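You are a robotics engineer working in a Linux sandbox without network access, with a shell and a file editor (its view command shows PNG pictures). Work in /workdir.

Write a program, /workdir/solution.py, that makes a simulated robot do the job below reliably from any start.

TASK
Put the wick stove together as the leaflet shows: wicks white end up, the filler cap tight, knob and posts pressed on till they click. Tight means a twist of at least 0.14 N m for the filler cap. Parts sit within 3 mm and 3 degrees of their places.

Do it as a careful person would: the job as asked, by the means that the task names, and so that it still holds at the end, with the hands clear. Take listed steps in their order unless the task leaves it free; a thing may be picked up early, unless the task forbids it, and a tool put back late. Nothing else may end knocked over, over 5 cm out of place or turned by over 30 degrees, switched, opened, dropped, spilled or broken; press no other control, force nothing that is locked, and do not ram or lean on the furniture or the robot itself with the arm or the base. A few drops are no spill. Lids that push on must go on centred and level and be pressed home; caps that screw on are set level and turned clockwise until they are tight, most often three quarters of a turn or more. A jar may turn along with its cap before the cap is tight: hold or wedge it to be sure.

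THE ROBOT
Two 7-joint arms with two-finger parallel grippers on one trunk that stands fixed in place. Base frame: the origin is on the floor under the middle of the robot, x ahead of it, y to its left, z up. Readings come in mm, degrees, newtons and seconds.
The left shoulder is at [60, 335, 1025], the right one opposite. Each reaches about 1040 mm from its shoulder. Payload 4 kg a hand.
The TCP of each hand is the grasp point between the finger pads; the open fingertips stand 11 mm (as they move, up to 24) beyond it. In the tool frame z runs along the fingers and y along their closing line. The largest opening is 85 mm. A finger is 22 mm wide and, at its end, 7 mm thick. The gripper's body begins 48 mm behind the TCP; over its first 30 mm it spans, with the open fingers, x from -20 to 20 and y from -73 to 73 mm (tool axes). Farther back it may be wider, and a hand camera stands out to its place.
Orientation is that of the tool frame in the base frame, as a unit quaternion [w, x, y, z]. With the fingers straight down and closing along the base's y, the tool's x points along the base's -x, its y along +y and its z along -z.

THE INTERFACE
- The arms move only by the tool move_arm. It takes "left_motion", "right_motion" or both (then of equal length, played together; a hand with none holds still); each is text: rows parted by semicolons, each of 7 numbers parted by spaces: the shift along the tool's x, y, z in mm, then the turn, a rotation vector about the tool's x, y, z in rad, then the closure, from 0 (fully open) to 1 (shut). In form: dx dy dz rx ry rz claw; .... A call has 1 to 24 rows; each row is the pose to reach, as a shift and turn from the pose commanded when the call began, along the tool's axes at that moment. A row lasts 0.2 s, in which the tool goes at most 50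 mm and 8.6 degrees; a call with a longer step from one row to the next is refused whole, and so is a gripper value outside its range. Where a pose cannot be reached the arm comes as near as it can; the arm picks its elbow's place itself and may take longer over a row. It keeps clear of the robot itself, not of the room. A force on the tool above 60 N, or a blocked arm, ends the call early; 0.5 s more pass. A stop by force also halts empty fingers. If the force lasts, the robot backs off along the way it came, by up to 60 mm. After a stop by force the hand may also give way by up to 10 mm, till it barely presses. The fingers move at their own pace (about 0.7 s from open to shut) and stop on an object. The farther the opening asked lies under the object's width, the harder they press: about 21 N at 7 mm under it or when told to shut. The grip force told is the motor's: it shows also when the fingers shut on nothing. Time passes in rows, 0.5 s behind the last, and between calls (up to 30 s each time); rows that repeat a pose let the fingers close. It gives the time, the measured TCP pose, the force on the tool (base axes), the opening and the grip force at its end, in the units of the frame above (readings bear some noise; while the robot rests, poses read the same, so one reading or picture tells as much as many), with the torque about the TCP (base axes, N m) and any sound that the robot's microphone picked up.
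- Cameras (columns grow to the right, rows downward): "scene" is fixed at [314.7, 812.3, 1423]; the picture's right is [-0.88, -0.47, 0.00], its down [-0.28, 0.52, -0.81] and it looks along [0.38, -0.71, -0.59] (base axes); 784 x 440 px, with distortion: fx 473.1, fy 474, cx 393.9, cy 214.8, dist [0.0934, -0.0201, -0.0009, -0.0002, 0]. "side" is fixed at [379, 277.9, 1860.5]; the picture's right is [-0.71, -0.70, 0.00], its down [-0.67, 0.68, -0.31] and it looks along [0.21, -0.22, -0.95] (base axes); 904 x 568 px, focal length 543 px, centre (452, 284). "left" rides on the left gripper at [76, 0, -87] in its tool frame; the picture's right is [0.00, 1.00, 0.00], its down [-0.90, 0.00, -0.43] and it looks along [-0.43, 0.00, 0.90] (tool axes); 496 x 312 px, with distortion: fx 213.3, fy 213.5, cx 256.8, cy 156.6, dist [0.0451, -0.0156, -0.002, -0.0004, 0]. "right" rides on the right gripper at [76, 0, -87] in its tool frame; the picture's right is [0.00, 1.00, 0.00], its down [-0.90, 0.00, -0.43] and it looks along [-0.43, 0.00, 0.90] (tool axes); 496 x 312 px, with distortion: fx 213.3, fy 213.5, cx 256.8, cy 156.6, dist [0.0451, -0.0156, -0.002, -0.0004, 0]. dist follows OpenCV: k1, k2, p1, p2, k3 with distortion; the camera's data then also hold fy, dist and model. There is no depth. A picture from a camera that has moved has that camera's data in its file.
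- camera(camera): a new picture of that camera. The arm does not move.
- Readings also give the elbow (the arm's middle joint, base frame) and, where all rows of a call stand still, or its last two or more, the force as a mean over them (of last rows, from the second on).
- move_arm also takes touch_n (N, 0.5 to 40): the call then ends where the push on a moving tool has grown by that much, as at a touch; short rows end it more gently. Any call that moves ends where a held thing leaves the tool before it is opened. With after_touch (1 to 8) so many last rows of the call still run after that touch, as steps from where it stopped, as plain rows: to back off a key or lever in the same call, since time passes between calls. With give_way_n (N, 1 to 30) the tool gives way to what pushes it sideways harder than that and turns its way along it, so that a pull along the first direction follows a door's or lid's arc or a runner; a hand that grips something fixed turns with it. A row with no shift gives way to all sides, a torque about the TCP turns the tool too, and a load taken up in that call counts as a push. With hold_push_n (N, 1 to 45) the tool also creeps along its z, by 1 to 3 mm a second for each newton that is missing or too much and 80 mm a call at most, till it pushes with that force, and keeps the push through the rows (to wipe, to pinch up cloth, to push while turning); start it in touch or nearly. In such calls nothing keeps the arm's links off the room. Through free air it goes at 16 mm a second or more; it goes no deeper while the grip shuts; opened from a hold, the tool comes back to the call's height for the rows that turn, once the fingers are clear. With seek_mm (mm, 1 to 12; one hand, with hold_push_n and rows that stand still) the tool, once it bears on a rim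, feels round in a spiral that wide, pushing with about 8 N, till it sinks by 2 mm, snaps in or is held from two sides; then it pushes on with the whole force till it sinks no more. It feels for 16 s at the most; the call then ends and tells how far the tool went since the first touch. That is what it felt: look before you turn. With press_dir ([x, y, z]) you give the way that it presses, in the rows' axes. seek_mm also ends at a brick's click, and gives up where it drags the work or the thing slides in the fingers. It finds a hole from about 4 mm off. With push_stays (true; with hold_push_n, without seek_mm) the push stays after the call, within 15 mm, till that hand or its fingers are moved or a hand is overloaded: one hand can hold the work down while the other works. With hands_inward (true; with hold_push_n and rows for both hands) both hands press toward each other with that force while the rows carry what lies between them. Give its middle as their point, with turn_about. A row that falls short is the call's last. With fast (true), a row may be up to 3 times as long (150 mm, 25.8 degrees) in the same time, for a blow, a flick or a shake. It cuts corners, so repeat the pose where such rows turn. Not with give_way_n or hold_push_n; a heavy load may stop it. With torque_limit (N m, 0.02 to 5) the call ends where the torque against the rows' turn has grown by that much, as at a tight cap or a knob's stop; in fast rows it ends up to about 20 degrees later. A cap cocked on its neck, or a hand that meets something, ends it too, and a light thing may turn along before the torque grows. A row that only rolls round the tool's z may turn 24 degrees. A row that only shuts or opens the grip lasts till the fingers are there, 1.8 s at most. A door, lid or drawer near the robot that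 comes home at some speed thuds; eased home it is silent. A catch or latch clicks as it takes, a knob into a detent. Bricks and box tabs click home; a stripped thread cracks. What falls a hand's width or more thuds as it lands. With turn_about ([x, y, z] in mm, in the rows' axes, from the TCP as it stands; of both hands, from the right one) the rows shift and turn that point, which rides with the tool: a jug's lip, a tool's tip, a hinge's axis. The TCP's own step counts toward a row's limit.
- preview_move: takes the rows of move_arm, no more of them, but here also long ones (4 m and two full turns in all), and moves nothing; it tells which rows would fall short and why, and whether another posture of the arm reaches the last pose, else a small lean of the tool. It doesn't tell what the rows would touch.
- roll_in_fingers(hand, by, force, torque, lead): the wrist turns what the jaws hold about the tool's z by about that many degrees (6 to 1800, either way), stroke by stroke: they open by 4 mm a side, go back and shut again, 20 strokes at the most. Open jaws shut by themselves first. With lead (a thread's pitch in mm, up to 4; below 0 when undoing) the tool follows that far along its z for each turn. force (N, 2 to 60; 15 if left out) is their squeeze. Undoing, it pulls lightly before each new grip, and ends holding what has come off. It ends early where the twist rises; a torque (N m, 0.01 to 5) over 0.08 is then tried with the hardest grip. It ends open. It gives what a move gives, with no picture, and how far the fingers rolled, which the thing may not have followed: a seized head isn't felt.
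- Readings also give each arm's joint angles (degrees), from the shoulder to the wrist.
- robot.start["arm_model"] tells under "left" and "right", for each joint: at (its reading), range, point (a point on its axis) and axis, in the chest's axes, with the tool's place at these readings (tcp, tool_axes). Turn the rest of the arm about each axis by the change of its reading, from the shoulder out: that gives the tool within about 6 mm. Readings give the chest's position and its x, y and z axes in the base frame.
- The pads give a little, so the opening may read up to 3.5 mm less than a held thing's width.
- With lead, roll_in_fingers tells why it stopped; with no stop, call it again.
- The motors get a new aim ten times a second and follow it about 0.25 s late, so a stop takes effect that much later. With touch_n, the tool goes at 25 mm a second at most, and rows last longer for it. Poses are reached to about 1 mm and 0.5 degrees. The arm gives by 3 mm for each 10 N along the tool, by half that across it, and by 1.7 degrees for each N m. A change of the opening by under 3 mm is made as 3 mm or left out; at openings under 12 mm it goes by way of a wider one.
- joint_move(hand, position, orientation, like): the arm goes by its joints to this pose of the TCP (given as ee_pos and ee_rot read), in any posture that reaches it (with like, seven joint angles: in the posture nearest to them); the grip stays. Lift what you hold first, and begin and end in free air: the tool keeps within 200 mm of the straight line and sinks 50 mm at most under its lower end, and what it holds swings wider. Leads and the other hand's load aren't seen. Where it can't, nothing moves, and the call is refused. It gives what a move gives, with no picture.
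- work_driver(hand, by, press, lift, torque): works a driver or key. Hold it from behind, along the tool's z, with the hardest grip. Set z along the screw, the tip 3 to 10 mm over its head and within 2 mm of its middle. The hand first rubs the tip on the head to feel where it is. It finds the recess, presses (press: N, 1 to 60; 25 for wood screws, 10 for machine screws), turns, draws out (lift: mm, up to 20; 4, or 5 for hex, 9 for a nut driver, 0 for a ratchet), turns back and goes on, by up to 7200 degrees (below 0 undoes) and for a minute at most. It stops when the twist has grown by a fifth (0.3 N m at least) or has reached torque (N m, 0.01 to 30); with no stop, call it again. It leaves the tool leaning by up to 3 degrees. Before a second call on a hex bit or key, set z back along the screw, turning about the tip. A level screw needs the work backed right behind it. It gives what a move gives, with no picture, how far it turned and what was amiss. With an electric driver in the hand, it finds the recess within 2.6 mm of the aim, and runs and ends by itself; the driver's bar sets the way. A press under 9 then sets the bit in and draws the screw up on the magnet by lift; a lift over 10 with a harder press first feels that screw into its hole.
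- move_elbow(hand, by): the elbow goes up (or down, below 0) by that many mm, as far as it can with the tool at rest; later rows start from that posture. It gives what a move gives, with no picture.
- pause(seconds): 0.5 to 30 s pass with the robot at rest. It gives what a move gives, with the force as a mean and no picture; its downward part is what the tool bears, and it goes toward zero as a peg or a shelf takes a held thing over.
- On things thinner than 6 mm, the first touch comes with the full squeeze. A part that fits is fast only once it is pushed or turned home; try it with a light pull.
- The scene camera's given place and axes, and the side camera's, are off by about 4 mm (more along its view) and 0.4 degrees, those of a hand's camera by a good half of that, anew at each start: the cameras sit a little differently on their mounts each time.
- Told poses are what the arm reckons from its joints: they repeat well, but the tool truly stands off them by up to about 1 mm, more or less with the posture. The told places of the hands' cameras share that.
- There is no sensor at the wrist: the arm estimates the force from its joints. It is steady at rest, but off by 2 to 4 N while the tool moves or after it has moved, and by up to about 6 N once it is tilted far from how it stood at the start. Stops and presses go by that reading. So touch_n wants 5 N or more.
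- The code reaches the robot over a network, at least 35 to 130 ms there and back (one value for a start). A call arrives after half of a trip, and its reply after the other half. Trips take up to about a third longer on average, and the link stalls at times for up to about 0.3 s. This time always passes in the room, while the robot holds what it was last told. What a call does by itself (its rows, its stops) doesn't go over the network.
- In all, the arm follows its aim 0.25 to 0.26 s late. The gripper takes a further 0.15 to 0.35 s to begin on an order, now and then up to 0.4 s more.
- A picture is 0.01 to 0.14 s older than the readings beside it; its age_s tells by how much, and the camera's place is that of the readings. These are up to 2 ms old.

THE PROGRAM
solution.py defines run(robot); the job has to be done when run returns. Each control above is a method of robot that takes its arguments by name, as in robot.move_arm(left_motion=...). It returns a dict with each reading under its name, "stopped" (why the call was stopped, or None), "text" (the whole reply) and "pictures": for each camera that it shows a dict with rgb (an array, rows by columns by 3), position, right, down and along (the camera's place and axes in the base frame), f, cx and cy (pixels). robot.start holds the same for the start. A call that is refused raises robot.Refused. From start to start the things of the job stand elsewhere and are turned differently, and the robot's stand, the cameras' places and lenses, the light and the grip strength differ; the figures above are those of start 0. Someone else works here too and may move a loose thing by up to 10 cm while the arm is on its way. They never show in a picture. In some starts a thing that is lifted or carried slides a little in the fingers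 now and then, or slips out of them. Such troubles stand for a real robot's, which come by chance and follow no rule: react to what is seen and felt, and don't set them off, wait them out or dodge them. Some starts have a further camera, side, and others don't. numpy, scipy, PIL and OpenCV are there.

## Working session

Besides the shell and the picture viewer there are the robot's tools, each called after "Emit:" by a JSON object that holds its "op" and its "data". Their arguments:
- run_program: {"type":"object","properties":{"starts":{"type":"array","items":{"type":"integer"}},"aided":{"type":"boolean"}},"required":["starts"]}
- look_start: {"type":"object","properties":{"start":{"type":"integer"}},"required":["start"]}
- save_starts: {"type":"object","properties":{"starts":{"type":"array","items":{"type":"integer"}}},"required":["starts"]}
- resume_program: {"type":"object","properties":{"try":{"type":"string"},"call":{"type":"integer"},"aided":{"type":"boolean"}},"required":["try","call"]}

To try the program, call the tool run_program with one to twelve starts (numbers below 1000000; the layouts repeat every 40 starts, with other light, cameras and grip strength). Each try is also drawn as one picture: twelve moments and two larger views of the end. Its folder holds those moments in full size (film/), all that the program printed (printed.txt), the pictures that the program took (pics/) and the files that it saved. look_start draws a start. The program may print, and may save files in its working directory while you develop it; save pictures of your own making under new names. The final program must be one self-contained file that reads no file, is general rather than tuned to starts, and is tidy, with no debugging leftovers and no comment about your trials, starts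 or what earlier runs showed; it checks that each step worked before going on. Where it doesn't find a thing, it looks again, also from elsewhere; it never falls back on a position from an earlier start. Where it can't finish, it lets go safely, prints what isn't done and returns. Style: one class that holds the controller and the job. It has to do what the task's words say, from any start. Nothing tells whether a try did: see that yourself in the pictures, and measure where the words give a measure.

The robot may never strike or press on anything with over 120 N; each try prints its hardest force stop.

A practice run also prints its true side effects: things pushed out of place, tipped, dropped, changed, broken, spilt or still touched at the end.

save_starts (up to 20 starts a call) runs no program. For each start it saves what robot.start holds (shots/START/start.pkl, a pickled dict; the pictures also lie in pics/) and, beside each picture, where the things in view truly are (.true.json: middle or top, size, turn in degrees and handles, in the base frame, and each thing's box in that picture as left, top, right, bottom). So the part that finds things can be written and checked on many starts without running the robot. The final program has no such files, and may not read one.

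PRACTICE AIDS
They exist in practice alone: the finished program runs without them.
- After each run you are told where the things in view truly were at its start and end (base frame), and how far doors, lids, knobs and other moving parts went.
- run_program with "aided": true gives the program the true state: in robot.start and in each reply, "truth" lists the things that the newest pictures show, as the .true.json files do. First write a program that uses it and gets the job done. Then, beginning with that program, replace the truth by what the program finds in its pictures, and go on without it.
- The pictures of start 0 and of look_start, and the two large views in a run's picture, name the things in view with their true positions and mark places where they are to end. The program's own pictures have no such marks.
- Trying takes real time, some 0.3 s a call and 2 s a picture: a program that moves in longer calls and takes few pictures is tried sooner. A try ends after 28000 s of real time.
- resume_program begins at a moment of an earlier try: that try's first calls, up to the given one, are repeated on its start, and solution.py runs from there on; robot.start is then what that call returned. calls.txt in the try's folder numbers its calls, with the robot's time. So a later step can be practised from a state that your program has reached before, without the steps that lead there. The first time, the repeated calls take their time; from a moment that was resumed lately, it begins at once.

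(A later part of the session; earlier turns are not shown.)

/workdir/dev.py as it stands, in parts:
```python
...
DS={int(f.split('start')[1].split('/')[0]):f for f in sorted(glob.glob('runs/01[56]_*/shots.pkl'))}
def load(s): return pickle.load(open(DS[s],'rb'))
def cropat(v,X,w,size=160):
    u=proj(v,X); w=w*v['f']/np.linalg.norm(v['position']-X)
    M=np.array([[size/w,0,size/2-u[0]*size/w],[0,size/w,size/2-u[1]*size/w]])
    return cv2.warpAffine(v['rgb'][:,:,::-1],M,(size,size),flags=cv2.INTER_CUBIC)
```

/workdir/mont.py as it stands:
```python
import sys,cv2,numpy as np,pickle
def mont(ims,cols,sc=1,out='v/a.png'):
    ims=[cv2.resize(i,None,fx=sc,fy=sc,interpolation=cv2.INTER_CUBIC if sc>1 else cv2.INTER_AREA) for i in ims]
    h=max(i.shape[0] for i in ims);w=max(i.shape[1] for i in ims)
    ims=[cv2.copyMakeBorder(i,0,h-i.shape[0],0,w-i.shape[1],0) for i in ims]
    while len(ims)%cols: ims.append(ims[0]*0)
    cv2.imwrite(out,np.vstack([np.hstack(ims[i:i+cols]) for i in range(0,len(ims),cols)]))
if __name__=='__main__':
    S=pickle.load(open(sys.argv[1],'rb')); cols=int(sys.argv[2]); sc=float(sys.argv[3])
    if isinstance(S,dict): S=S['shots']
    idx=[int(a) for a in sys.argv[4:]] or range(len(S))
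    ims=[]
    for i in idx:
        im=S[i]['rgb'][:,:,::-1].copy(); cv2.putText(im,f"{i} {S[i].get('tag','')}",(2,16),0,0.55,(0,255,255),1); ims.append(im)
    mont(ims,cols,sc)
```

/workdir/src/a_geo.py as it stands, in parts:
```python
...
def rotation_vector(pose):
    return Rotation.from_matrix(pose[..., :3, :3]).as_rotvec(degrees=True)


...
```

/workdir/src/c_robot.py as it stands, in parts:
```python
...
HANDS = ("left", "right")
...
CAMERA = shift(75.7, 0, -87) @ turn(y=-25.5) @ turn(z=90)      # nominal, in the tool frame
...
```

```bash
cd /workdir; cat src/b_models.py src/c_robot.py
```

```text
# ------------------------------------------------------------------ the things of the job

def model(solids, rings=(), **facts):
    points = np.concatenate([skin(s, 8) for s in solids])
    middle = (points.min(0) + points.max(0)) / 2
    return Record(solids=solids, rings=rings, points=points, middle=middle,
                  radius=norm(points - middle, axis=1).max(), height=points[:, 2].max(), **facts)


def grip(width, low, high, anchors, depth, x=0, y=0, release=None):
    """Where a part may be held: between heights low and high, `depth` behind the fingertips."""
    return Record(width=width, low=low, high=high, anchors=anchors, depth=depth, x=x, y=y,
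                  approach=width + 16, release=release or width + 8)


BOARD_THICKNESS = 12
BURNER = 106.7      # height of the burner's floor over the board
TANK = 62           # height at which wicks and posts rest
NECK, SPINDLE = (-48, 83), (-48, -83)
WICK_HOLES = [polar(38, 22.5 + 45 * k) for k in range(8)]
SOCKETS = [polar(90, a) for a in (60, 180, 300)]
WICK_STANDS = grid([20, -20], [-54, -18, 18, 54])
POST_STANDS = grid([0], [40, 0, -40])

MODELS = {
    "stove": model(
        [tube(116.4, 0, 57, colour="green"), tube(104, 57, TANK + 1), tube(43, TANK, BURNER - 4),
         tube(67.9, BURNER - 4, BURNER), tube(67.9, BURNER, 114.5, 65), tube(25.5, BURNER, 114.5),
         tube(46.6, BURNER, 111.5, 44.5), tube(10.2, TANK, 95.4, at=NECK), tube(6.6, TANK, 87, at=SPINDLE),
         tube(3, 87, 96, at=SPINDLE)] + [tube(10.65, TANK, 77, 6.5, at) for at in SOCKETS],
        [(116.4, 57), (67.9, 114.5), (25, 114.5), (10.2, 95.4, NECK), (8.6, 95.4, NECK), (6.6, 87, SPINDLE)]
        + [(5.7, BURNER, at) for at in WICK_HOLES] + [(r, 77, at) for at in SOCKETS for r in (7.8, 10.65)]),
    "wick block": model([box((-36, 36), (-70, 70), (0, 25), colour="wood")]),
    "post block": model([box((-16, 16), (-56, 56), (0, 35), colour="wood")]),
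    "knob": model(
        [tube(13, 0, 13.5, colour="red"), tube(11, 13.5, 17, colour="red")], [(13, 0), (13, 13.5), (11, 17)],
        grip=grip(26, 0, 14, [9], 7), rise=30),
    "filler cap": model(
        [tube(15, 0, 16, colour="brass")], [(15, 0), (14.5, 15.5)],
        grip=grip(30, 0, 16, [9], 7), rise=30),
    "wick": model(
        [tube(4, 0, 40, colour="steel"), tube(3.7, 40, 64, colour="cotton")], [(4, 0), (4, 40), (3.7, 64)],
        grip=grip(7.6, 25, 64, [55, 49, 43], 9, release=14), rise=62),
    "inner chimney": model(
        [tube(29, 0, 85, 27.3, colour="mesh")], [(29, 0), (29, 85), (27.3, 85), (27.3, 0)],
        grip=grip(58, 0, 85, [70], 13), rise=35),
    "flame spreader": model(
        [tube(26, 0, 6, colour="iron"), tube(29.6, 6, 8.5, colour="iron"), tube(6, 8.5, 26, colour="iron")],
        [(29.6, 8.5), (29.6, 6), (6, 26), (26, 0)],
        grip=grip(12, 10, 26, [18.5], 8), rise=25),
    "outer chimney": model(
        [tube(49, 0, 90, 47.4, colour="mesh")], [(49, 0), (49, 90), (47.4, 90), (47.4, 0)],
        grip=grip(2, 0, 90, [81, 84], 8, y=48.2, release=8), rise=118),
    "heat shield": model(
        [tube(64, 0, 105, 62.8, colour="green")], [(64, 0), (64, 105), (62.8, 105), (62.8, 0)],
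        grip=grip(2, 0, 105, [97, 100], 7, y=63.4, release=9), rise=118),
    "post": model(
        [tube(6, 0, 155, colour="steel"), tube(3, 155, 164, colour="steel")], [(6, 0), (6, 155), (3, 162)],
        grip=grip(12, 60, 155, [140], 14), rise=35),
    "pan support": model(
        [tube(103.8, 0, 3, 72.7, colour="iron")]
        + [box((30, 103), (-1.8, 1.8), (3, 20), yaw, colour="iron") for yaw in range(0, 360, 60)],
        [(103.8, 3), (72.7, 3)] + [(4.2, 3, polar(90, a)) for a in (30, 150, 270)],
        grip=grip(3.6, 3, 20, [11], 9, x=39), rise=28),
}


# ------------------------------------------------------------------ the robot

HANDS = ("left", "right")
OPEN = 85.0
UPPER_ARM, FOREARM, WRIST = 420.8, 314.3, 310.0
CAMERA = shift(75.7, 0, -87) @ turn(y=-25.5) @ turn(z=90)      # nominal, in the tool frame


def fingertip(opening):
    """How far the fingertips stand beyond the TCP."""
    return np.sqrt(57.49 ** 2 - (opening / 2 - 5.7) ** 2) - 33.3


@lru_cache(maxsize=None)
def hand_model(opening):
    """The hand's solids, and points on it with the room that each one needs."""
    h, tip = opening / 2, fingertip(opening)
    fingers, bulk = [], []
    for s in (-1, 1):
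        fingers += [box((-11, 11), (s * h, s * (h + 7)), (tip - 8, tip)),
                    box((-11, 11), (s * h, s * (h + 13)), (tip - 38, tip - 6))]
        bulk += [box((-18, 18), (s * (h + 2), s * (h + 32)), (tip - 55, tip - 38)),
                 box((-16, 16), (s * (2 + 0.4 * h), s * (58 + 0.4 * h)), (-90, tip - 55))]
    bulk += [box((-20, 20), (-40, 40), (-100, -48)), box((20, 100), (-15, 15), (-115, -83)),
             box((-56, -30), (-20, 20), (-118, -82)), box((35, 82), (-47, 47), (-166, -138))]
    wrist = grid([0], [0], span(-WRIST, -135, 20))
    groups = [(skin(s, 3), 0) for s in fingers] + [(skin(s, 10), 4) for s in bulk] + [(wrist, 54)]
    return Record(solids=fingers + bulk, points=np.concatenate([p for p, _ in groups]),
                  room=np.concatenate([np.full(len(p), room) for p, room in groups]))


def arm_posture(shoulder, tools):
    """Wrist and elbow of the arm with its elbow up, for tool poses."""
    wrist = tools[..., :3, 3] - WRIST * tools[..., :3, 2]
    length = norm(wrist - shoulder, axis=-1, keepdims=True)
    out = (wrist - shoulder) / length
    along = (UPPER_ARM ** 2 - FOREARM ** 2 + length ** 2) / (2 * length)
    rise = np.sqrt(np.maximum(UPPER_ARM ** 2 - along ** 2, 0))
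    return wrist, shoulder + along * out + rise * unit(UP - out * out[..., 2:])


def strain(shoulder, tools):
    """How awkward tool poses are for the arm: 0 is easy, infinite is out of reach."""
    wrist, elbow = arm_posture(shoulder, tools)
    length, pointing = norm(wrist - shoulder, axis=-1), tools[..., :3, 2]
    bend = angle(wrist - elbow, pointing)
    roll = angle(np.cross(pointing, wrist - elbow), tools[..., :3, 1])
    cost = 0
    for value, easy, limit in ((length, 640, 722), (length, 400, 310), (bend, 92, 112), (bend, 45, 18),
                               (roll, 80, 140), (angle(pointing, -UP), 20, 62)):
        excess = np.maximum((value - easy) / (limit - easy), 0)
        cost = cost + np.where(excess > 1, np.inf, excess ** 2)
    return cost
```

```bash
cd /workdir; cat collect.py dev.py
```

```text
import pickle,sys
def things(r):
    t=r.get('truth') or []
    return t['things'] if isinstance(t,dict) else t
class C:
    def __init__(s,robot):
        s.r=robot; s.last=robot.start; s.shots=[]; s.w={'left':85,'right':85}
        s.sh={'left':np.array([60,335,1025.]),'right':np.array([60,-335,1025.])}
    def tool(s,h):
        T=shift(*s.last[h+'_ee_pos']); T[:3,:3]=Rotation.from_quat(np.roll(s.last[h+'_ee_rot'],-1)).as_matrix(); return T
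    def params(s,h,T):
        t=swing(-UP,T[:3,2]); flat=inv(t)@T; yaw=np.degrees(np.arctan2(-flat[1,0],-flat[0,0]))
        d=T[:3,3]-WRIST*T[:3,2]-s.sh[h]; az=np.degrees(np.arctan2(d[1],d[0])); yaw=(yaw-az)%360+az
        return np.r_[T[:3,3],yaw,(turn(z=-yaw)[:3,:3]@rotation_vector(t))[:2]]
    def go(s,h,T,w=None,hold=1,step=45,**kw):
        T0=s.tool(h); a,b=s.params(h,T0),s.params(h,T); n=int(max(1,np.ceil(norm((b-a)[:3])/step),np.ceil(norm((b-a)[3:])/7.5)))
        if w is not None: s.w[h]=w
        q=a+(b-a)*np.r_[np.arange(1,n+1)/n,[1]*hold][:,None]; P=shift(*q[:,:3].T)@turn(z=q[:,3])@turn(q[:,4],q[:,5])@DOWN
        for i in range(0,len(P),20):
            D=inv(s.tool(h))@P[i:i+20]
            s.last=s.r.move_arm(**{h+'_motion':';'.join(' '.join(f'{v:.4f}' for v in [*d[:3,3],*np.radians(rotation_vector(d)),1-s.w[h]/85]) for d in D)},**kw)
            if s.last['stopped'] or 'reach' in s.last['text']: s.log.write(str(s.last['text'][-250:])+'\n'); break
    def shot(s,h,tag):
        r=s.r.camera(camera=h); p=dict(r['pictures'][h]); p.update(tag=tag,cam=h,tool=s.tool(h),width=s.last[h+'_grip_width'],truth=things(r),joints=s.last[h+'_joint angles'],elbow=s.last[h+'_elbow']); s.shots.append(p)
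    def view(s,h,X,dist,tag,unlike=None,floor=None):
        g=grid(np.arange(0,360,15),np.arange(-10,51,10),[-20,0,20]); R=turn(z=g[:,0])@turn(y=g[:,1])@turn(x=g[:,2])@DOWN
        aim=unit(np.array([0,-0.14,1])); Cm=R@CAMERA; ray=Cm[:,:3,:3]@aim
        T=R.copy(); T[:,:3,3]=X-dist*ray-Cm[:,:3,3]
        up=T.copy(); up[:,2,3]=np.maximum(up[:,2,3],950)
        cost=strain(s.sh[h],T)+0.3*strain(s.sh[h],up)+(angle(ray,-UP)-(10 if tag=='survey' else 30))**2/400+abs(g[:,2])/100+abs((g[:,0]-180))/(100 if tag=='survey' else 900)
        if unlike is not None: cost+=np.maximum(0,50-angle(ray,unlike))**2/200
        H=hand_model(85)
        for i in np.argsort(cost):
            if np.isinf(cost[i]): return
            P=apply(T[i],H.points)
            if min((distance(o,P)-H.room).min() for o in s.obst)>20: break
        s.to(h,T[i]); s.shot(h,tag); return ray[i]
    def to(s,h,T,w=None):
        cur=s.tool(h)
        if cur[2,3]<950: s.go(h,shift(z=950-cur[2,3])@cur,hold=0)
        if T[2,3]<950: s.go(h,shift(z=950-T[2,3])@T,hold=0,w=w)
        s.go(h,T,w=w)
    def park(s,h):
        cur=s.tool(h)
        if cur[2,3]<950: s.go(h,shift(z=950-cur[2,3])@cur,hold=0)
        sg=1 if h=='left' else -1
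        s.go(h,shift(380,sg*480,1080)@turn(z=180+sg*20)@DOWN,w=85)

def run(robot):
    s=C(robot); s.log=open('log.txt','w'); T=things(robot.start)
    O=np.mean([t['centre'] for t in T if t['name']=='stove wick'],0)[:2]-[-120,216]; S=O+[39.5,-20.5]
    rng=np.random.default_rng(int(sum(abs(t['centre'][0]*t['yaw']) for t in T)))
    def obst(T,skip=None): s.obst=[tube(120,0,806,at=S),tube(70,0,858,at=S),box((O[0]-27,O[0]-13),(O[1]-417,O[1]-(360 if skip and skip['name']=='support post' else 323)),(0,907)),box((O[0]+270,2000),(-2000,2000),(0,1050))]+[tube(max(t['size'][:2])/2+(10 if t['tilt'] else 0),0,t['foot_top_z'][1],at=t['centre'][:2]) for t in T if t is not skip]
    obst(T)
    for h in HANDS:
        q=Rotation.from_matrix((turn(z=180)@DOWN)[:3,:3]).as_quat()
        s.last=robot.joint_move(hand=h,position=[380,480 if h=='left' else -480,1080],orientation=list(np.roll(q,1)),like=[0,10,0,90,0,80,0])
    def tour(T,only,tag):
      for h,sg in (('left',1),('right',-1)):
        for y in (340,110): s.view(h,np.array([S[0]-30,S[1]+sg*y,742]),440,'survey'); s.shots[-1]['phase']=tag
        n0=len(s.shots)
        if not tag: r=s.view(h,np.r_[S,848],210,'stove')
        for t in only:
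            n=t['name']
            if (t['centre'][1]>S[1]+60)!=(h=='left') or t['centre'][2]<700: continue
            X=np.array(t['centre']); d=175+max(t['size'])*0.4
            if n=='support post' and not tag: X=X+[0,-40,0]
            k=len(s.shots); r=s.view(h,X,d,n); s.view(h,X,d,n,r)
            for v in s.shots[k:]: v['of']=t
        if h=='left' and not tag: X=np.r_[O+[-120,216],780]; r=s.view(h,X,190,'wicks')
        for v in s.shots[n0:]: v['phase']=tag
        s.park(h)
    tour(T,[t for t in T if t['name']!='stove wick'],0)
    # let some parts fall
    W=[t for t in T if t['name']=='stove wick']
    pick=[W[0],W[7],W[3]]+[t for t in T if t['name']=='support post']+[t for t in T if t['name'] in rng.choice(['wick knob','filler cap','flame spreader','inner chimney'],2,replace=False) and not t['tilt']]
    for t in pick:
        n=t['name']; h='left' if t['centre'][1]>S[1]+60 else 'right'; obst(T,t)
        w,low={'stove wick':(8,46),'support post':(12,130),'wick knob':(26,3),'filler cap':(30,3),'flame spreader':(12,11),'inner chimney':(58,60)}[n]
        P=shift(*t['centre'][:2],t['foot_top_z'][0]+low+fingertip(w))@turn(z=np.arange(0,360,15))@DOWN; H=hand_model(w+14)
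        c=strain(s.sh[h],P)+strain(s.sh[h],shift(z=100)@P)+[0 if min((distance(o,apply(p,H.points))-H.room).min() for o in s.obst)>3 else np.inf for p in P]
        if np.isinf(c.min()): continue
        p=P[c.argmin()]; s.to(h,shift(z=50)@p,w=w+14); s.go(h,shift(z=50)@p); s.shot(h,'hover '+n); s.go(h,p,step=20,touch_n=8); s.go(h,p,w=0,hold=2)
        q=shift(z=max(885-t['foot_top_z'][0],0) if n!='support post' else 90)@p; s.go(h,q); s.shot(h,'held '+n)
        f=rng.uniform(0.2,1.0 if n=='stove wick' else 0.6); q=shift(*(S-q[:2,3])*f)@q
        if np.isfinite(strain(s.sh[h],q)): s.go(h,q); s.shot(h,'held '+n)
        cur=s.tool(h); d=unit(np.r_[S-cur[:2,3],0])*70*(1 if norm(S-cur[:2,3])>170 else -1); s.go(h,shift(*d)@shift(z=10)@cur,w=min(85,w+30),hold=1,step=14); s.park(h)
    T2=[]
    for c in ('scene','side'):
        try: r=robot.camera(camera=c)
        except robot.Refused: continue
        s.shots.append(dict(r['pictures'][c],tag=c,cam=c,phase=1))
        T2+=[t for t in things(r) if t['centre'] not in [u['centre'] for u in T2]]
    obst(T2)
    tour(T2,[t for t in T2 if min(norm(np.array(t['centre'])-u['centre']) for u in T if u['name']==t['name'])>10],1)
    pickle.dump(dict(shots=s.shots,truth=[T,T2],O=O),open('shots.pkl','wb'))
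import pickle,glob,numpy as np,cv2
from mont import mont
from t3 import proj
DS={int(f.split('start')[1].split('/')[0]):f for f in sorted(glob.glob('runs/01[56]_*/shots.pkl'))}
def load(s): return pickle.load(open(DS[s],'rb'))
def cropat(v,X,w,size=160):
    u=proj(v,X); w=w*v['f']/np.linalg.norm(v['position']-X)
    M=np.array([[size/w,0,size/2-u[0]*size/w],[0,size/w,size/2-u[1]*size/w]])
    return cv2.warpAffine(v['rgb'][:,:,::-1],M,(size,size),flags=cv2.INTER_CUBIC)
```

View /workdir/start0/pics/000_side.png

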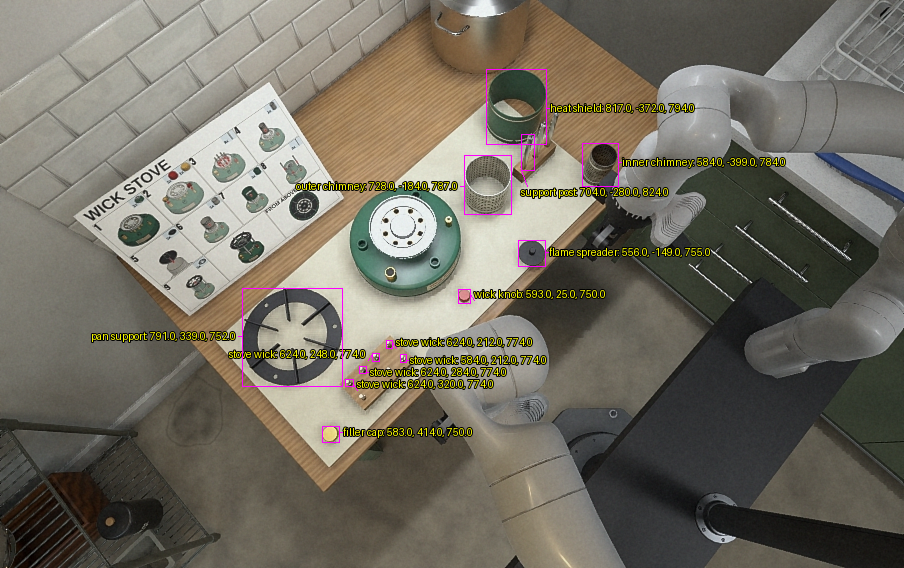

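```bash
cd /workdir; cat mont.py t3.py meas.py m5.py m6.py; python3 -c "
from dev import *
d=load(9)
for i,v in enumerate(d['shots']): print(i,v['tag'],v['cam'],v.get('phase'),v['rgb'].shape)
print([k for k in d['shots'][0]])
print(d['truth'][0][0])
"
```

```text
import sys,cv2,numpy as np,pickle
def mont(ims,cols,sc=1,out='v/a.png'):
    ims=[cv2.resize(i,None,fx=sc,fy=sc,interpolation=cv2.INTER_CUBIC if sc>1 else cv2.INTER_AREA) for i in ims]
    h=max(i.shape[0] for i in ims);w=max(i.shape[1] for i in ims)
    ims=[cv2.copyMakeBorder(i,0,h-i.shape[0],0,w-i.shape[1],0) for i in ims]
    while len(ims)%cols: ims.append(ims[0]*0)
    cv2.imwrite(out,np.vstack([np.hstack(ims[i:i+cols]) for i in range(0,len(ims),cols)]))
if __name__=='__main__':
    S=pickle.load(open(sys.argv[1],'rb')); cols=int(sys.argv[2]); sc=float(sys.argv[3])
    if isinstance(S,dict): S=S['shots']
    idx=[int(a) for a in sys.argv[4:]] or range(len(S))
    ims=[]
    for i in idx:
        im=S[i]['rgb'][:,:,::-1].copy(); cv2.putText(im,f"{i} {S[i].get('tag','')}",(2,16),0,0.55,(0,255,255),1); ims.append(im)
    mont(ims,cols,sc)
import pickle,json,numpy as np,cv2,sys
from t2 import truth
def proj(p,X):
    X=np.asarray(X,float)-p['position']
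    x=X@p['right'];y=X@p['down'];z=X@p['along']
    x=x/z;y=y/z
    if 'dist' in p:
        k1,k2,p1,p2,k3=p['dist'];r2=x*x+y*y;k=1+k1*r2+k2*r2*r2+k3*r2**3
        x,y=x*k+2*p1*x*y+p2*(r2+2*x*x),y*k+p1*(r2+2*y*y)+2*p2*x*y
    return np.stack([p['f']*x+p['cx'],p.get('fy',p['f'])*y+p['cy']],-1)
if __name__=='__main__':
  tiles=[]
  for s in range(40):
    d,T=truth(s)
    for t in T:
        if t['tilt'] or t['foot_top_z'][0]!=742:
            row=[]
            for c in ['scene','side']:
                p=d['pictures'][c]; u=proj(p,t['centre']); dist=np.linalg.norm(p['position']-t['centre'])
                w=max(max(t['size'])*1.6,90)*p['f']/dist
                M=np.array([[160/w,0,80-u[0]*160/w],[0,160/w,80-u[1]*160/w]])
                row.append(cv2.warpAffine(p['rgb'][:,:,::-1],M,(160,160),flags=cv2.INTER_CUBIC))
            im=np.hstack(row).copy(); cv2.putText(im,f"{s} {t['name']} T{t['tilt']}",(2,12),0,0.45,(0,255,255),1)
            tiles.append(im)
  while len(tiles)%5: tiles.append(tiles[0]*0)
  print(len(tiles))
  cv2.imwrite('v/a.png',np.vstack([np.hstack(tiles[i:i+5]) for i in range(0,len(tiles),5)]))
# measuring tool: free-form circles fitted over many views
from geo import *
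from scipy.optimize import least_squares
from scipy.spatial.transform import Rotation as Rot
from scipy import ndimage as ndi
from mont import mont
def camx(p,d):
    if 'pose' not in p: return p
    R=p['pose'][1]; q=dict(p); Q=R@Rot.from_rotvec(d[3:]/1000).as_matrix()@R.T
    q['position']=p['position']+R@d[:3]
    for k in ('right','down','along'): q[k]=Q@p[k]
    return q
def search(img,u,n,rng,sig=0.7,pol=None):
    s=np.arange(-rng-3,rng+3.01,0.5); t=np.stack([-n[:,1],n[:,0]],1); acc=0
    for k in (-1,0,1):
        g=(u[:,None]+k*t[:,None]+s[None,:,None]*n[:,None]).astype(np.float32)
        acc=acc+cv2.remap(img,g[...,0],g[...,1],cv2.INTER_CUBIC,borderMode=cv2.BORDER_REPLICATE)/3
    d=ndi.gaussian_filter1d(acc,sig*2,axis=1,order=1)*2
    m=np.linalg.norm(d,axis=2) if pol is None else np.maximum(0,d.sum(2)*pol/1.7)
    pk=np.zeros_like(m); pk[:,1:-1]=m[:,1:-1]*((m[:,1:-1]>=m[:,:-2])&(m[:,1:-1]>m[:,2:]))
    pk=pk*(np.abs(s)<=rng)*np.exp(-0.5*(s/rng)**2)
    i=np.clip(pk.argmax(1),1,len(s)-2); r=np.arange(len(u))
    a,b,c=m[r,i-1],m[r,i],m[r,i+1]
    return s[i]+0.25*(a-c)/np.minimum(a-2*b+c,-1e-6),pk[r,i]
def circ(x,y,z,r,n):
    a=np.arange(n)*2*np.pi/n; o=np.stack([np.cos(a),np.sin(a),0*a],1)
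    return np.array([x,y,z])+r*o,np.stack([-o[:,1],o[:,0],0*a],1),o
def fit(views,P,curves,free,vis=None,ranges=(3,2,1.5,1.2,1.2),cam=None,fixcam=False,quiet=False,viewdep=False):
    """curves(P,campos)->list of (X,T,mask)"""
    imgs=[v['rgb'].astype(np.float32) for v in views]
    cam=np.zeros(6) if cam is None else np.array(cam,float)
    def unpack(x): return {**P,**dict(zip(free,x[6:]))},(cam if fixcam else x[:6])
    x=np.r_[cam,[P[k] for k in free]]; x0=x.copy()
    def cat(Q,v,vis=True):
        c=curves(Q,v["position"] if vis else None); return [np.concatenate([k[j] for k in c]) for j in range(3)]
    for rng in ranges:
        obs=[];Q,d=unpack(x)
        for v,im in zip(views,imgs):
            c=camx(v,d);X,T,ok=cat(Q,c);u=proj(c,X);t=proj(c,X+0.1*T)-u;t/=np.linalg.norm(t,axis=1)[:,None]+1e-12
            n=np.stack([t[:,1],-t[:,0]],1)
            ok=ok&(u[:,0]>4)&(u[:,0]<im.shape[1]-4)&(u[:,1]>4)&(u[:,1]<im.shape[0]-4)
            if 'pose' in v: ok&=~((u[:,1]>185)&(np.abs(u[:,0]-256)>65))&(u[:,1]<285)
            o,m=search(im,u,n,rng);ok&=m>4
            obs.append((ok,u+o[:,None]*n,n))
        def res(x):
            Q,d=unpack(x);r=[x[:6]/2,(x[6:]-x0[6:])/5];XX=None if viewdep else cat(Q,views[0],False)[0]
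            for v,(ok,e,n) in zip(views,obs):
                c=camx(v,d);r.append(((proj(c,cat(Q,c)[0] if viewdep else XX)-e)*n).sum(1)[ok])
            return np.concatenate(r)
        s=least_squares(res,x,loss='cauchy',f_scale=0.4,max_nfev=8);x=s.x
    Q,d=unpack(x)
    if not quiet: print('cam',d.round(2),'med',np.median(np.abs(s.fun)).round(3),len(s.fun),{k:round(float(Q[k]),2) for k in free})
    return Q,d
def draw(v,d,Q,curves,sc=4,half=100,c0=None):
    c=camx(v,d);C=curves(Q,c['position']);U=np.concatenate([proj(c,k[0][k[2]]) for k in C])
    m=U.mean(0).astype(int) if c0 is None else proj(c,c0).astype(int)
    im=crop(v,(m[0]-half,m[1]-half,m[0]+half,m[1]+half),sc,0)
    for u in U: cv2.circle(im,tuple(((u-m+half)*sc*16).astype(int)),16,(0,0,255),-1,cv2.LINE_AA,4)
    return im
def occl(X,cam,solids):
    if cam is None: return np.ones(len(X),bool)
    ok=np.ones(len(X),bool);D=cam-X
    for x,y,ri,ro,z0,z1 in solids:
        with np.errstate(all='ignore'):
            ta,tb=(z0+.3-X[:,2])/D[:,2],(z1-.3-X[:,2])/D[:,2];lo=np.maximum(np.minimum(ta,tb),0);hi=np.minimum(np.maximum(ta,tb),1)
        p=X[:,:2]-[x,y];d=D[:,:2]
        tc=np.clip(-(p*d).sum(1)/(d*d).sum(1),lo,hi)
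        f=lambda t:np.linalg.norm(p+t[:,None]*d,axis=1)
        ok&=~((lo<hi)&(f(tc)<ro-.3)&(np.maximum(f(lo),f(hi))>ri+.3))
    return ok
from meas import *
from m4 import toolview
import m3
S=pickle.load(open('runs/006_start17/shots.pkl','rb'))
def seg(a,b,n=8):
    a,b=np.array(a,float),np.array(b,float);return a+np.linspace(0,1,n)[:,None]*(b-a),np.tile((b-a)/np.linalg.norm(b-a),(n,1))
def fing(h,rho=3,th=7.4,z0=10.7):
    zt=z0-44+np.sqrt(57.49**2-(h-5.7)**2);C=[]
    for s in (-1,1):
        C+=[seg([-11,s*h,zt-33],[-11,s*h,zt-6],14),seg([-7,s*h,zt],[7,s*h,zt],10),seg([11-rho*.25,s*(h+2),zt-rho*.33],[11-rho*.25,s*(h+th-1.5),zt-rho*.33],6),
            seg([11,s*(h+th),zt-5],[11,s*(h+th),zt-30],12),seg([11,s*(h+2),zt-37.5],[11,s*(h+th-1),zt-37.5],6)]
    return np.concatenate([c[0] for c in C]),np.concatenate([c[1] for c in C])
A=np.array([-np.sin(np.radians(25.5)),0,np.cos(np.radians(25.5))])
def tv(p):
    q=dict(p);q.update(position=np.array([75.7,0,-88.]),along=A,right=np.array([0,1.,0]),down=np.cross(A,[0,1.,0]),pose=(np.zeros(3),np.eye(3)));return q
if __name__=='__main__':
  V=[tv(S[i]) for i in (28,29,30,31)]
  x=np.array([-3.5,0,1,0,0,0,3,7.4])
  for rng in (4,3,2,1.5,1.2,1):
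    obs=[]
    for v in V:
        c=camx(v,x[:6]);X,T=fing(v['width']/2,*x[6:]);u=proj(c,X);t=proj(c,X+.1*T)-u;t/=np.linalg.norm(t,axis=1)[:,None];n=np.stack([t[:,1],-t[:,0]],1)
        o,m=search(v['rgb'].astype(np.float32),u,n,rng);obs.append((m>3,u+o[:,None]*n,n))
    def res(x): return np.concatenate([x[3:6]/4*.5]+[((proj(camx(v,x[:6]),fing(v['width']/2,*x[6:])[0])-e)*n).sum(1)[ok] for v,(ok,e,n) in zip(V,obs)])
    s=least_squares(res,x,loss='cauchy',f_scale=.4);x=s.x;print(x.round(2),np.median(np.abs(s.fun)))
  ims=[]
  for v,box in ((V[0],(110,170,200,290)),(V[0],(320,170,410,290)),(V[2],(180,165,330,285))):
    im=crop(v,box,6,0);im=(255*(im/255.)**0.6).astype(np.uint8)
    for u in proj(camx(v,x[:6]),fing(v['width']/2,*x[6:])[0]): cv2.circle(im,tuple(((u-box[:2])*6).round().astype(int)),2,(0,0,255),-1)
    ims.append(im)
  cv2.imwrite('v/a.png',np.hstack(ims))
  Q,d=pickle.load(open('stove17.pkl','rb'))
  def cv(P,cam): return [(X+[0,0,P['dz']],T,o) for X,T,o in m3.curves(P,None if cam is None else cam-[0,0,P['dz']])]
  for i in range(14):
    R,_=fit([S[i]],{**Q,'dz':0},cv,['x','y','yaw','dz'],cam=x[:6],fixcam=True,ranges=(4,3,2,1.2,1),quiet=True)
    print(S[i]['tag'],[round(float(R[k]),2) for k in ('x','y','dz','yaw')])
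from meas import *
from m5 import tv,fing
def calib(V):
    V=[tv(v) for v in V]
    x=np.zeros(6)
    for rng in (12,10,8,6,4,3,2,1.5,1.2,1):
        obs=[]
        for v in V:
            c=camx(v,x[:6]);X,T=fing(v['width']/2,5.5,6.5);u=proj(c,X);t=proj(c,X+.1*T)-u;t/=np.linalg.norm(t,axis=1)[:,None];n=np.stack([t[:,1],-t[:,0]],1)
            o,m=search(v['rgb'].astype(np.float32),u,n,rng);obs.append((m>3,u+o[:,None]*n,n))
        def res(x): return np.concatenate([x[3:6]/4*1]+[((proj(camx(v,x[:6]),fing(v['width']/2,5.5,6.5)[0])-e)*n).sum(1)[ok] for v,(ok,e,n) in zip(V,obs)])
        s=least_squares(res,x,loss='cauchy',f_scale=max(.4,rng/5));x=s.x
    return x,np.median(np.abs(s.fun))
def fixed(S,start):
    """views with calibrated cameras"""
    st=pickle.load(open(f'shots/{start}/start.pkl','rb'));out=[];D={}
    for h in ('left','right'):
        V=[v for v in S if v['cam']==h and v['width']>84]
        if not V: continue
        x,m=calib(V[:8]);told=np.median([v['pose'][1].T@(v['position']-v['pose'][0]) for v in V],0)
        print(h,x.round(2),m,told.round(2));x[:3]+=np.array([75.7,0,-88])-told;D[h]=x
    for v in S:
        q=camx(v,D[v['cam']]);out.append(q)
    return out
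if __name__=='__main__':
  for f,s in (('runs/006_start17/shots.pkl',17),('runs/005_start10/shots.pkl',10),('runs/004_start0/shots.pkl',0)):
    pickle.dump(fixed(pickle.load(open(f,'rb')),s),open(f'cal{s}.pkl','wb'))
0 survey left 0 (312, 496, 3)
1 survey left 0 (312, 496, 3)
2 stove left 0 (312, 496, 3)
3 pan support left 0 (312, 496, 3)
4 pan support left 0 (312, 496, 3)
5 filler cap left 0 (312, 496, 3)
6 filler cap left 0 (312, 496, 3)
7 wicks left 0 (312, 496, 3)
8 survey right 0 (312, 496, 3)
9 survey right 0 (312, 496, 3)
10 stove right 0 (312, 496, 3)
11 inner chimney right 0 (312, 496, 3)
12 inner chimney right 0 (312, 496, 3)
13 outer chimney right 0 (312, 496, 3)
14 outer chimney right 0 (312, 496, 3)
15 heat shield right 0 (312, 496, 3)
16 heat shield right 0 (312, 496, 3)
17 flame spreader right 0 (312, 496, 3)
18 flame spreader right 0 (312, 496, 3)
19 wick knob right 0 (312, 496, 3)
20 wick knob right 0 (312, 496, 3)
21 support post right 0 (312, 496, 3)
22 support post right 0 (312, 496, 3)
23 hover stove wick left None (312, 496, 3)
24 held stove wick left None (312, 496, 3)
25 held stove wick left None (312, 496, 3)
26 hover stove wick left None (312, 496, 3)
27 held stove wick left None (312, 496, 3)
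28 held stove wick left None (312, 496, 3)
29 hover stove wick left None (312, 496, 3)
30 held stove wick left None (312, 496, 3)
31 held stove wick left None (312, 496, 3)
32 hover support post right None (312, 496, 3)
33 held support post right None (312, 496, 3)
34 held support post right None (312, 496, 3)
35 hover flame spreader right None (312, 496, 3)
36 held flame spreader right None (312, 496, 3)
37 held flame spreader right None (312, 496, 3)
38 scene scene 1 (440, 784, 3)
39 side side 1 (568, 904, 3)
40 survey left 1 (312, 496, 3)
41 survey left 1 (312, 496, 3)
42 stove wick left 1 (312, 496, 3)
43 stove wick left 1 (312, 496, 3)
44 stove wick left 1 (312, 496, 3)
45 stove wick left 1 (312, 496, 3)
46 stove wick left 1 (312, 496, 3)
47 stove wick left 1 (312, 496, 3)
48 survey right 1 (312, 496, 3)
49 survey right 1 (312, 496, 3)
50 outer chimney right 1 (312, 496, 3)
51 outer chimney right 1 (312, 496, 3)
52 flame spreader right 1 (312, 496, 3)
53 flame spreader right 1 (312, 496, 3)
54 support post right 1 (312, 496, 3)
55 support post right 1 (312, 496, 3)
['position', 'right', 'down', 'along', 'f', 'cx', 'cy', 'fy', 'dist', 'model', 'age_s', 'rgb', 'tag', 'cam', 'tool', 'width', 'truth', 'joints', 'elbow', 'phase']
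{'name': 'stove wick', 'centre': [484.0, 420.0, 774.0], 'size': [8.0, 8.0, 64.0], 'yaw': -90.0, 'tilt': 0, 'foot_top_z': [742.0, 806.0]}
```

```bash
cd /workdir; python3 mont.py runs/015_start9/shots.pkl 3 1 0 1 2 8 9 7 23 24 25 32 33 36
```

```text
(no output)
```

View /workdir/v/a.png

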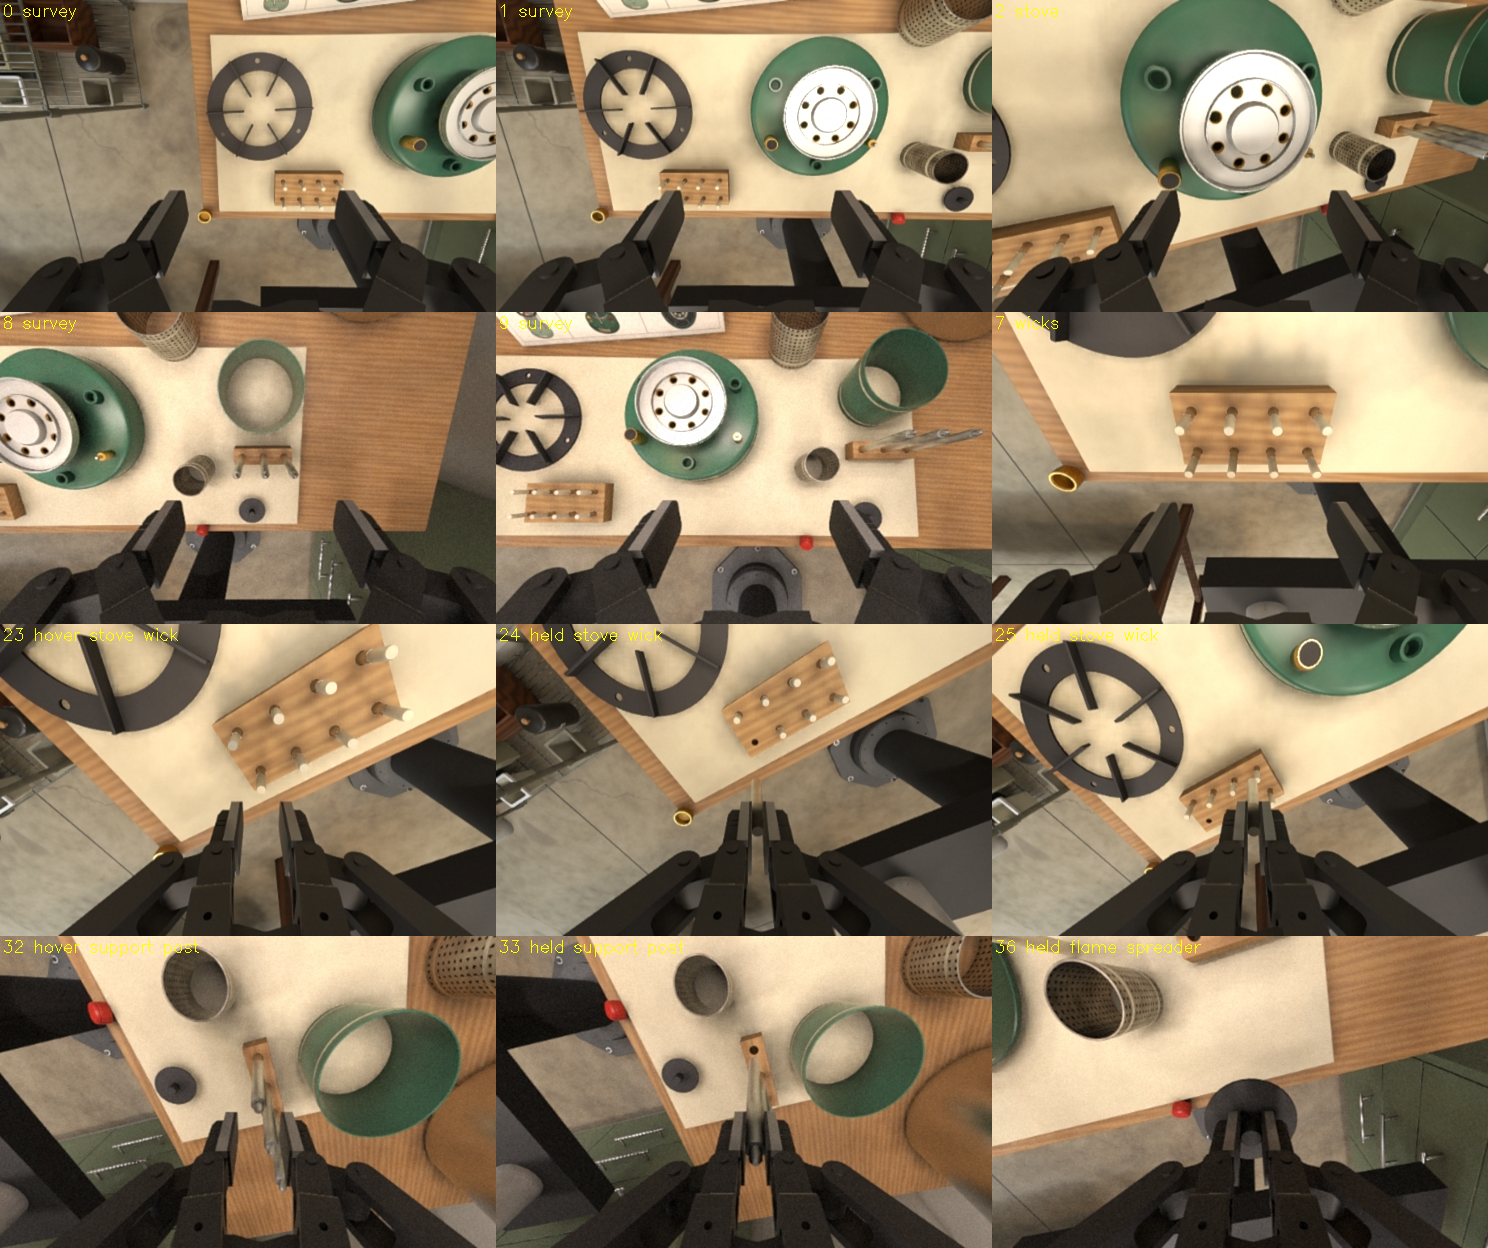

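```bash
cd /workdir; cat > lib.py <<'EOF'
import glob
exec(compile(''.join(open(f).read() for f in sorted(glob.glob('/workdir/src/[a-e]_*.py'))),'src','exec'))
EOF
python3 -c "
from dev import *
from lib import *
np.set_printoptions(precision=2,suppress=True)
for s in DS:
    d=load(s)
    for h in HANDS:
        M=[]
        for v in d['shots']:
            if v['cam']!=h: continue
            C=np.eye(4);C[:3]=np.column_stack([v[k] for k in ('right','down','along','position')])
            D=inv(CAMERA)@inv(v['tool'])@C; M.append(np.r_[D[:3,3],rotation_vector(D)]); u=v
        print(s,h,np.mean(M,0),np.std(M,0).max().round(2),u['f'],u['cx'],u['cy'],u['dist'][:2],u['rgb'].shape)
"
```

```text
13 left [-0.08  0.4  -0.73  0.03 -0.01  0.03] 0.28 213.3 256.8 156.6 [ 0.05 -0.02] (312, 496, 3)
13 right [ 0.01 -0.34  0.79  0.03 -0.02  0.03] 0.29 213.3 256.8 156.6 [ 0.05 -0.02] (312, 496, 3)
27 left [ 0.04  0.47 -0.69  0.01 -0.05  0.05] 0.25 213.3 256.8 156.6 [ 0.05 -0.02] (312, 496, 3)
27 right [ 0.12 -0.35  0.75  0.01 -0.04  0.04] 0.26 213.3 256.8 156.6 [ 0.05 -0.02] (312, 496, 3)
5 left [ 0.06  0.47 -0.8  -0.01  0.02  0.  ] 0.18 213.3 256.8 156.6 [ 0.05 -0.02] (312, 496, 3)
5 right [ 0.03 -0.46  0.83  0.   -0.   -0.  ] 0.24 213.3 256.8 156.6 [ 0.05 -0.02] (312, 496, 3)
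9 left [ 0.05  0.46 -0.76  0.06  0.01 -0.03] 0.26 213.3 256.8 156.6 [ 0.05 -0.02] (312, 496, 3)
9 right [-0.02 -0.44  0.83  0.05  0.01 -0.03] 0.3 213.3 256.8 156.6 [ 0.05 -0.02] (312, 496, 3)
12 left [ 0.04  0.24 -0.74  0.03 -0.02  0.05] 0.24 213.3 256.8 156.6 [ 0.05 -0.02] (312, 496, 3)
12 right [-0.07 -0.21  0.79  0.02  0.    0.02] 0.36 213.3 256.8 156.6 [ 0.05 -0.02] (312, 496, 3)
15 left [-0.07  0.46 -1.03  0.02  0.01 -0.06] 0.28 213.3 256.8 156.6 [ 0.05 -0.02] (312, 496, 3)
15 right [ 0.02 -0.45  1.05  0.03 -0.   -0.07] 0.31 213.3 256.8 156.6 [ 0.05 -0.02] (312, 496, 3)
22 left [-0.1   0.35 -0.67  0.01  0.06 -0.02] 0.27 213.3 256.8 156.6 [ 0.05 -0.02] (312, 496, 3)
22 right [-0.   -0.25  0.69  0.01  0.05 -0.03] 0.27 213.3 256.8 156.6 [ 0.05 -0.02] (312, 496, 3)
31 left [ 0.    0.39 -0.63  0.   -0.06 -0.02] 0.22 213.3 256.8 156.6 [ 0.05 -0.02] (312, 496, 3)
31 right [ 0.05 -0.36  0.65  0.06 -0.05  0.01] 0.22 213.3 256.8 156.6 [ 0.05 -0.02] (312, 496, 3)
33 left [-0.15  0.34 -0.91 -0.    0.01 -0.07] 0.35 213.3 256.8 156.6 [ 0.05 -0.02] (312, 496, 3)
33 right [-0.02 -0.37  0.93  0.02  0.01 -0.09] 0.29 213.3 256.8 156.6 [ 0.05 -0.02] (312, 496, 3)
38 left [ 0.09  0.46 -0.96  0.07 -0.03 -0.07] 0.21 213.3 256.8 156.6 [ 0.05 -0.02] (312, 496, 3)
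38 right [-0.01 -0.5   0.97  0.07  0.   -0.06] 0.26 213.3 256.8 156.6 [ 0.05 -0.02] (312, 496, 3)
4 left [-0.14  0.52 -0.7   0.01 -0.03  0.05] 0.24 213.3 256.8 156.6 [ 0.05 -0.02] (312, 496, 3)
4 right [-0.   -0.39  0.8   0.01 -0.02  0.03] 0.3 213.3 256.8 156.6 [ 0.05 -0.02] (312, 496, 3)
```

```bash
cd /workdir; python3 -c "
from dev import *
from lib import *
np.set_printoptions(precision=2,suppress=True)
for s in (9,15):
    d=load(s)
    for v in d['shots'][:26]:
        C=np.eye(4);C[:3]=np.column_stack([v[k] for k in ('right','down','along','position')])
        T=C@inv(CAMERA)
        print(s,v['cam'],T[:3,3]-v['tool'][:3,3],v['tool'][:3,3].round(),v['tool'][:3,2])
" | awk 'NR%2==0'; cat start0/pics/000_left.json
```

```text
9 left [0.3  0.01 0.77] [ 631.  240. 1080.] [ 0.17  0.   -0.99]
9 left [-0.15 -0.08  0.86] [666. 440. 908.] [-0.    0.18 -0.98]
9 left [-0.32  0.18  0.85] [424. 595. 831.] [-0.18  0.   -0.98]
9 left [-0.06 -0.33  0.99] [502. 366. 876.] [-0.17  0.   -0.99]
9 right [ 0.62 -0.03 -0.95] [ 516.   19. 1058.] [ 0.5   0.   -0.87]
9 right [ 0.25 -0.02 -1.21] [577. -95. 896.] [-0.16  0.08 -0.98]
9 right [ 0.44  0.11 -1.11] [748. -38. 865.] [ 0.62 -0.17 -0.76]
9 right [ 0.16 -0.17 -1.05] [ 701. -255.  914.] [ 0.09  0.32 -0.94]
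9 right [ 0.25  0.04 -0.91] [ 479. -196.  858.] [-0.15 -0.09 -0.98]
9 right [ 0.17 -0.05 -1.16] [422. -83. 836.] [-0.18  0.   -0.98]
9 right [-0.    0.17 -0.85] [ 620. -236.  965.] [-0.12  0.12 -0.98]
9 left [-0.01 -0.35  0.98] [485. 420. 862.] [-0.  0. -1.]
9 left [ 0.11 -0.21  0.86] [558. 301. 954.] [ 0. -0. -1.]
15 left [0.18 0.3  0.99] [ 631.  190. 1081.] [ 0.18 -0.   -0.98]
15 left [-0.28  0.02  1.  ] [716. 365. 901.] [ 0.17  0.29 -0.94]
15 left [ 0.26 -0.12  1.16] [535. 434. 843.] [-0.18 -0.   -0.98]
15 left [ 0.11 -0.03  1.54] [502. 317. 876.] [-0.18  0.   -0.98]
15 right [-0.01 -0.03 -1.52] [ 516.  -30. 1059.] [ 0.5  -0.   -0.86]
15 right [-0.01 -0.12 -1.58] [491. -40. 897.] [-0.17 -0.   -0.98]
15 right [ 0.17 -0.13 -1.3 ] [ 705. -149.  897.] [ 0.17  0.3  -0.94]
15 right [ 0.1   0.12 -1.12] [ 496. -349.  919.] [-0.17 -0.   -0.99]
15 right [-0.    0.19 -1.19] [ 636. -148.  858.] [-0.09 -0.15 -0.98]
15 right [ 0.48  0.14 -1.13] [ 569. -198.  841.] [ 0.09 -0.15 -0.98]
15 right [-0.29  0.4  -1.01] [ 620. -286.  965.] [-0.12  0.12 -0.99]
15 left [ 0.16 -0.14  1.27] [485. 369. 861.] [ 0. -0. -1.]
15 left [0.12 0.34 1.23] [625. 141. 956.] [ 0. -0. -1.]
{"position": [337.0, 202.4, 1172.4], "right": [-0.0002, 1.0, 0.0005], "down": [0.9027, -0.0001, 0.4304], "along": [0.4304, 0.0006, -0.9027], "f": 213.3, "cx": 256.8, "cy": 156.6, "fy": 213.5, "dist": [0.0451, -0.0156, -0.002, -0.0004, 0], "model": "radial", "age_s": 0.027}
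```

```bash
cd /workdir; cat > /tmp/a.py <<'EOF'
from dev import *
ims=[]
for s,names in ((9,['inner chimney','outer chimney','heat shield','flame spreader','wick knob']),(27,['inner chimney','outer chimney','heat shield','flame spreader','wick knob']),(5,['inner chimney','outer chimney','heat shield','filler cap','wick knob'])):
    d=load(s)
    for n in names:
        vs=[v for v in d['shots'] if v['tag']==n and v['phase']==0]
        v=max(vs,key=lambda v:np.linalg.norm((v['position']-v['of']['centre'])[:2]))
        ims.append(cropat(v,np.array(v['of']['centre']),max(v['of']['size'])*1.6,280))
mont(ims,5)
EOF
PYTHONPATH=. python3 /tmp/a.py
```

```text
Traceback (most recent call last):
  File "/tmp/a.py", line 1, in <module>
    from dev import *
  File "/workdir/dev.py", line 1, in <module>
    import pickle,glob,numpy as np,cv2
ModuleNotFoundError: No module named 'cv2'
```

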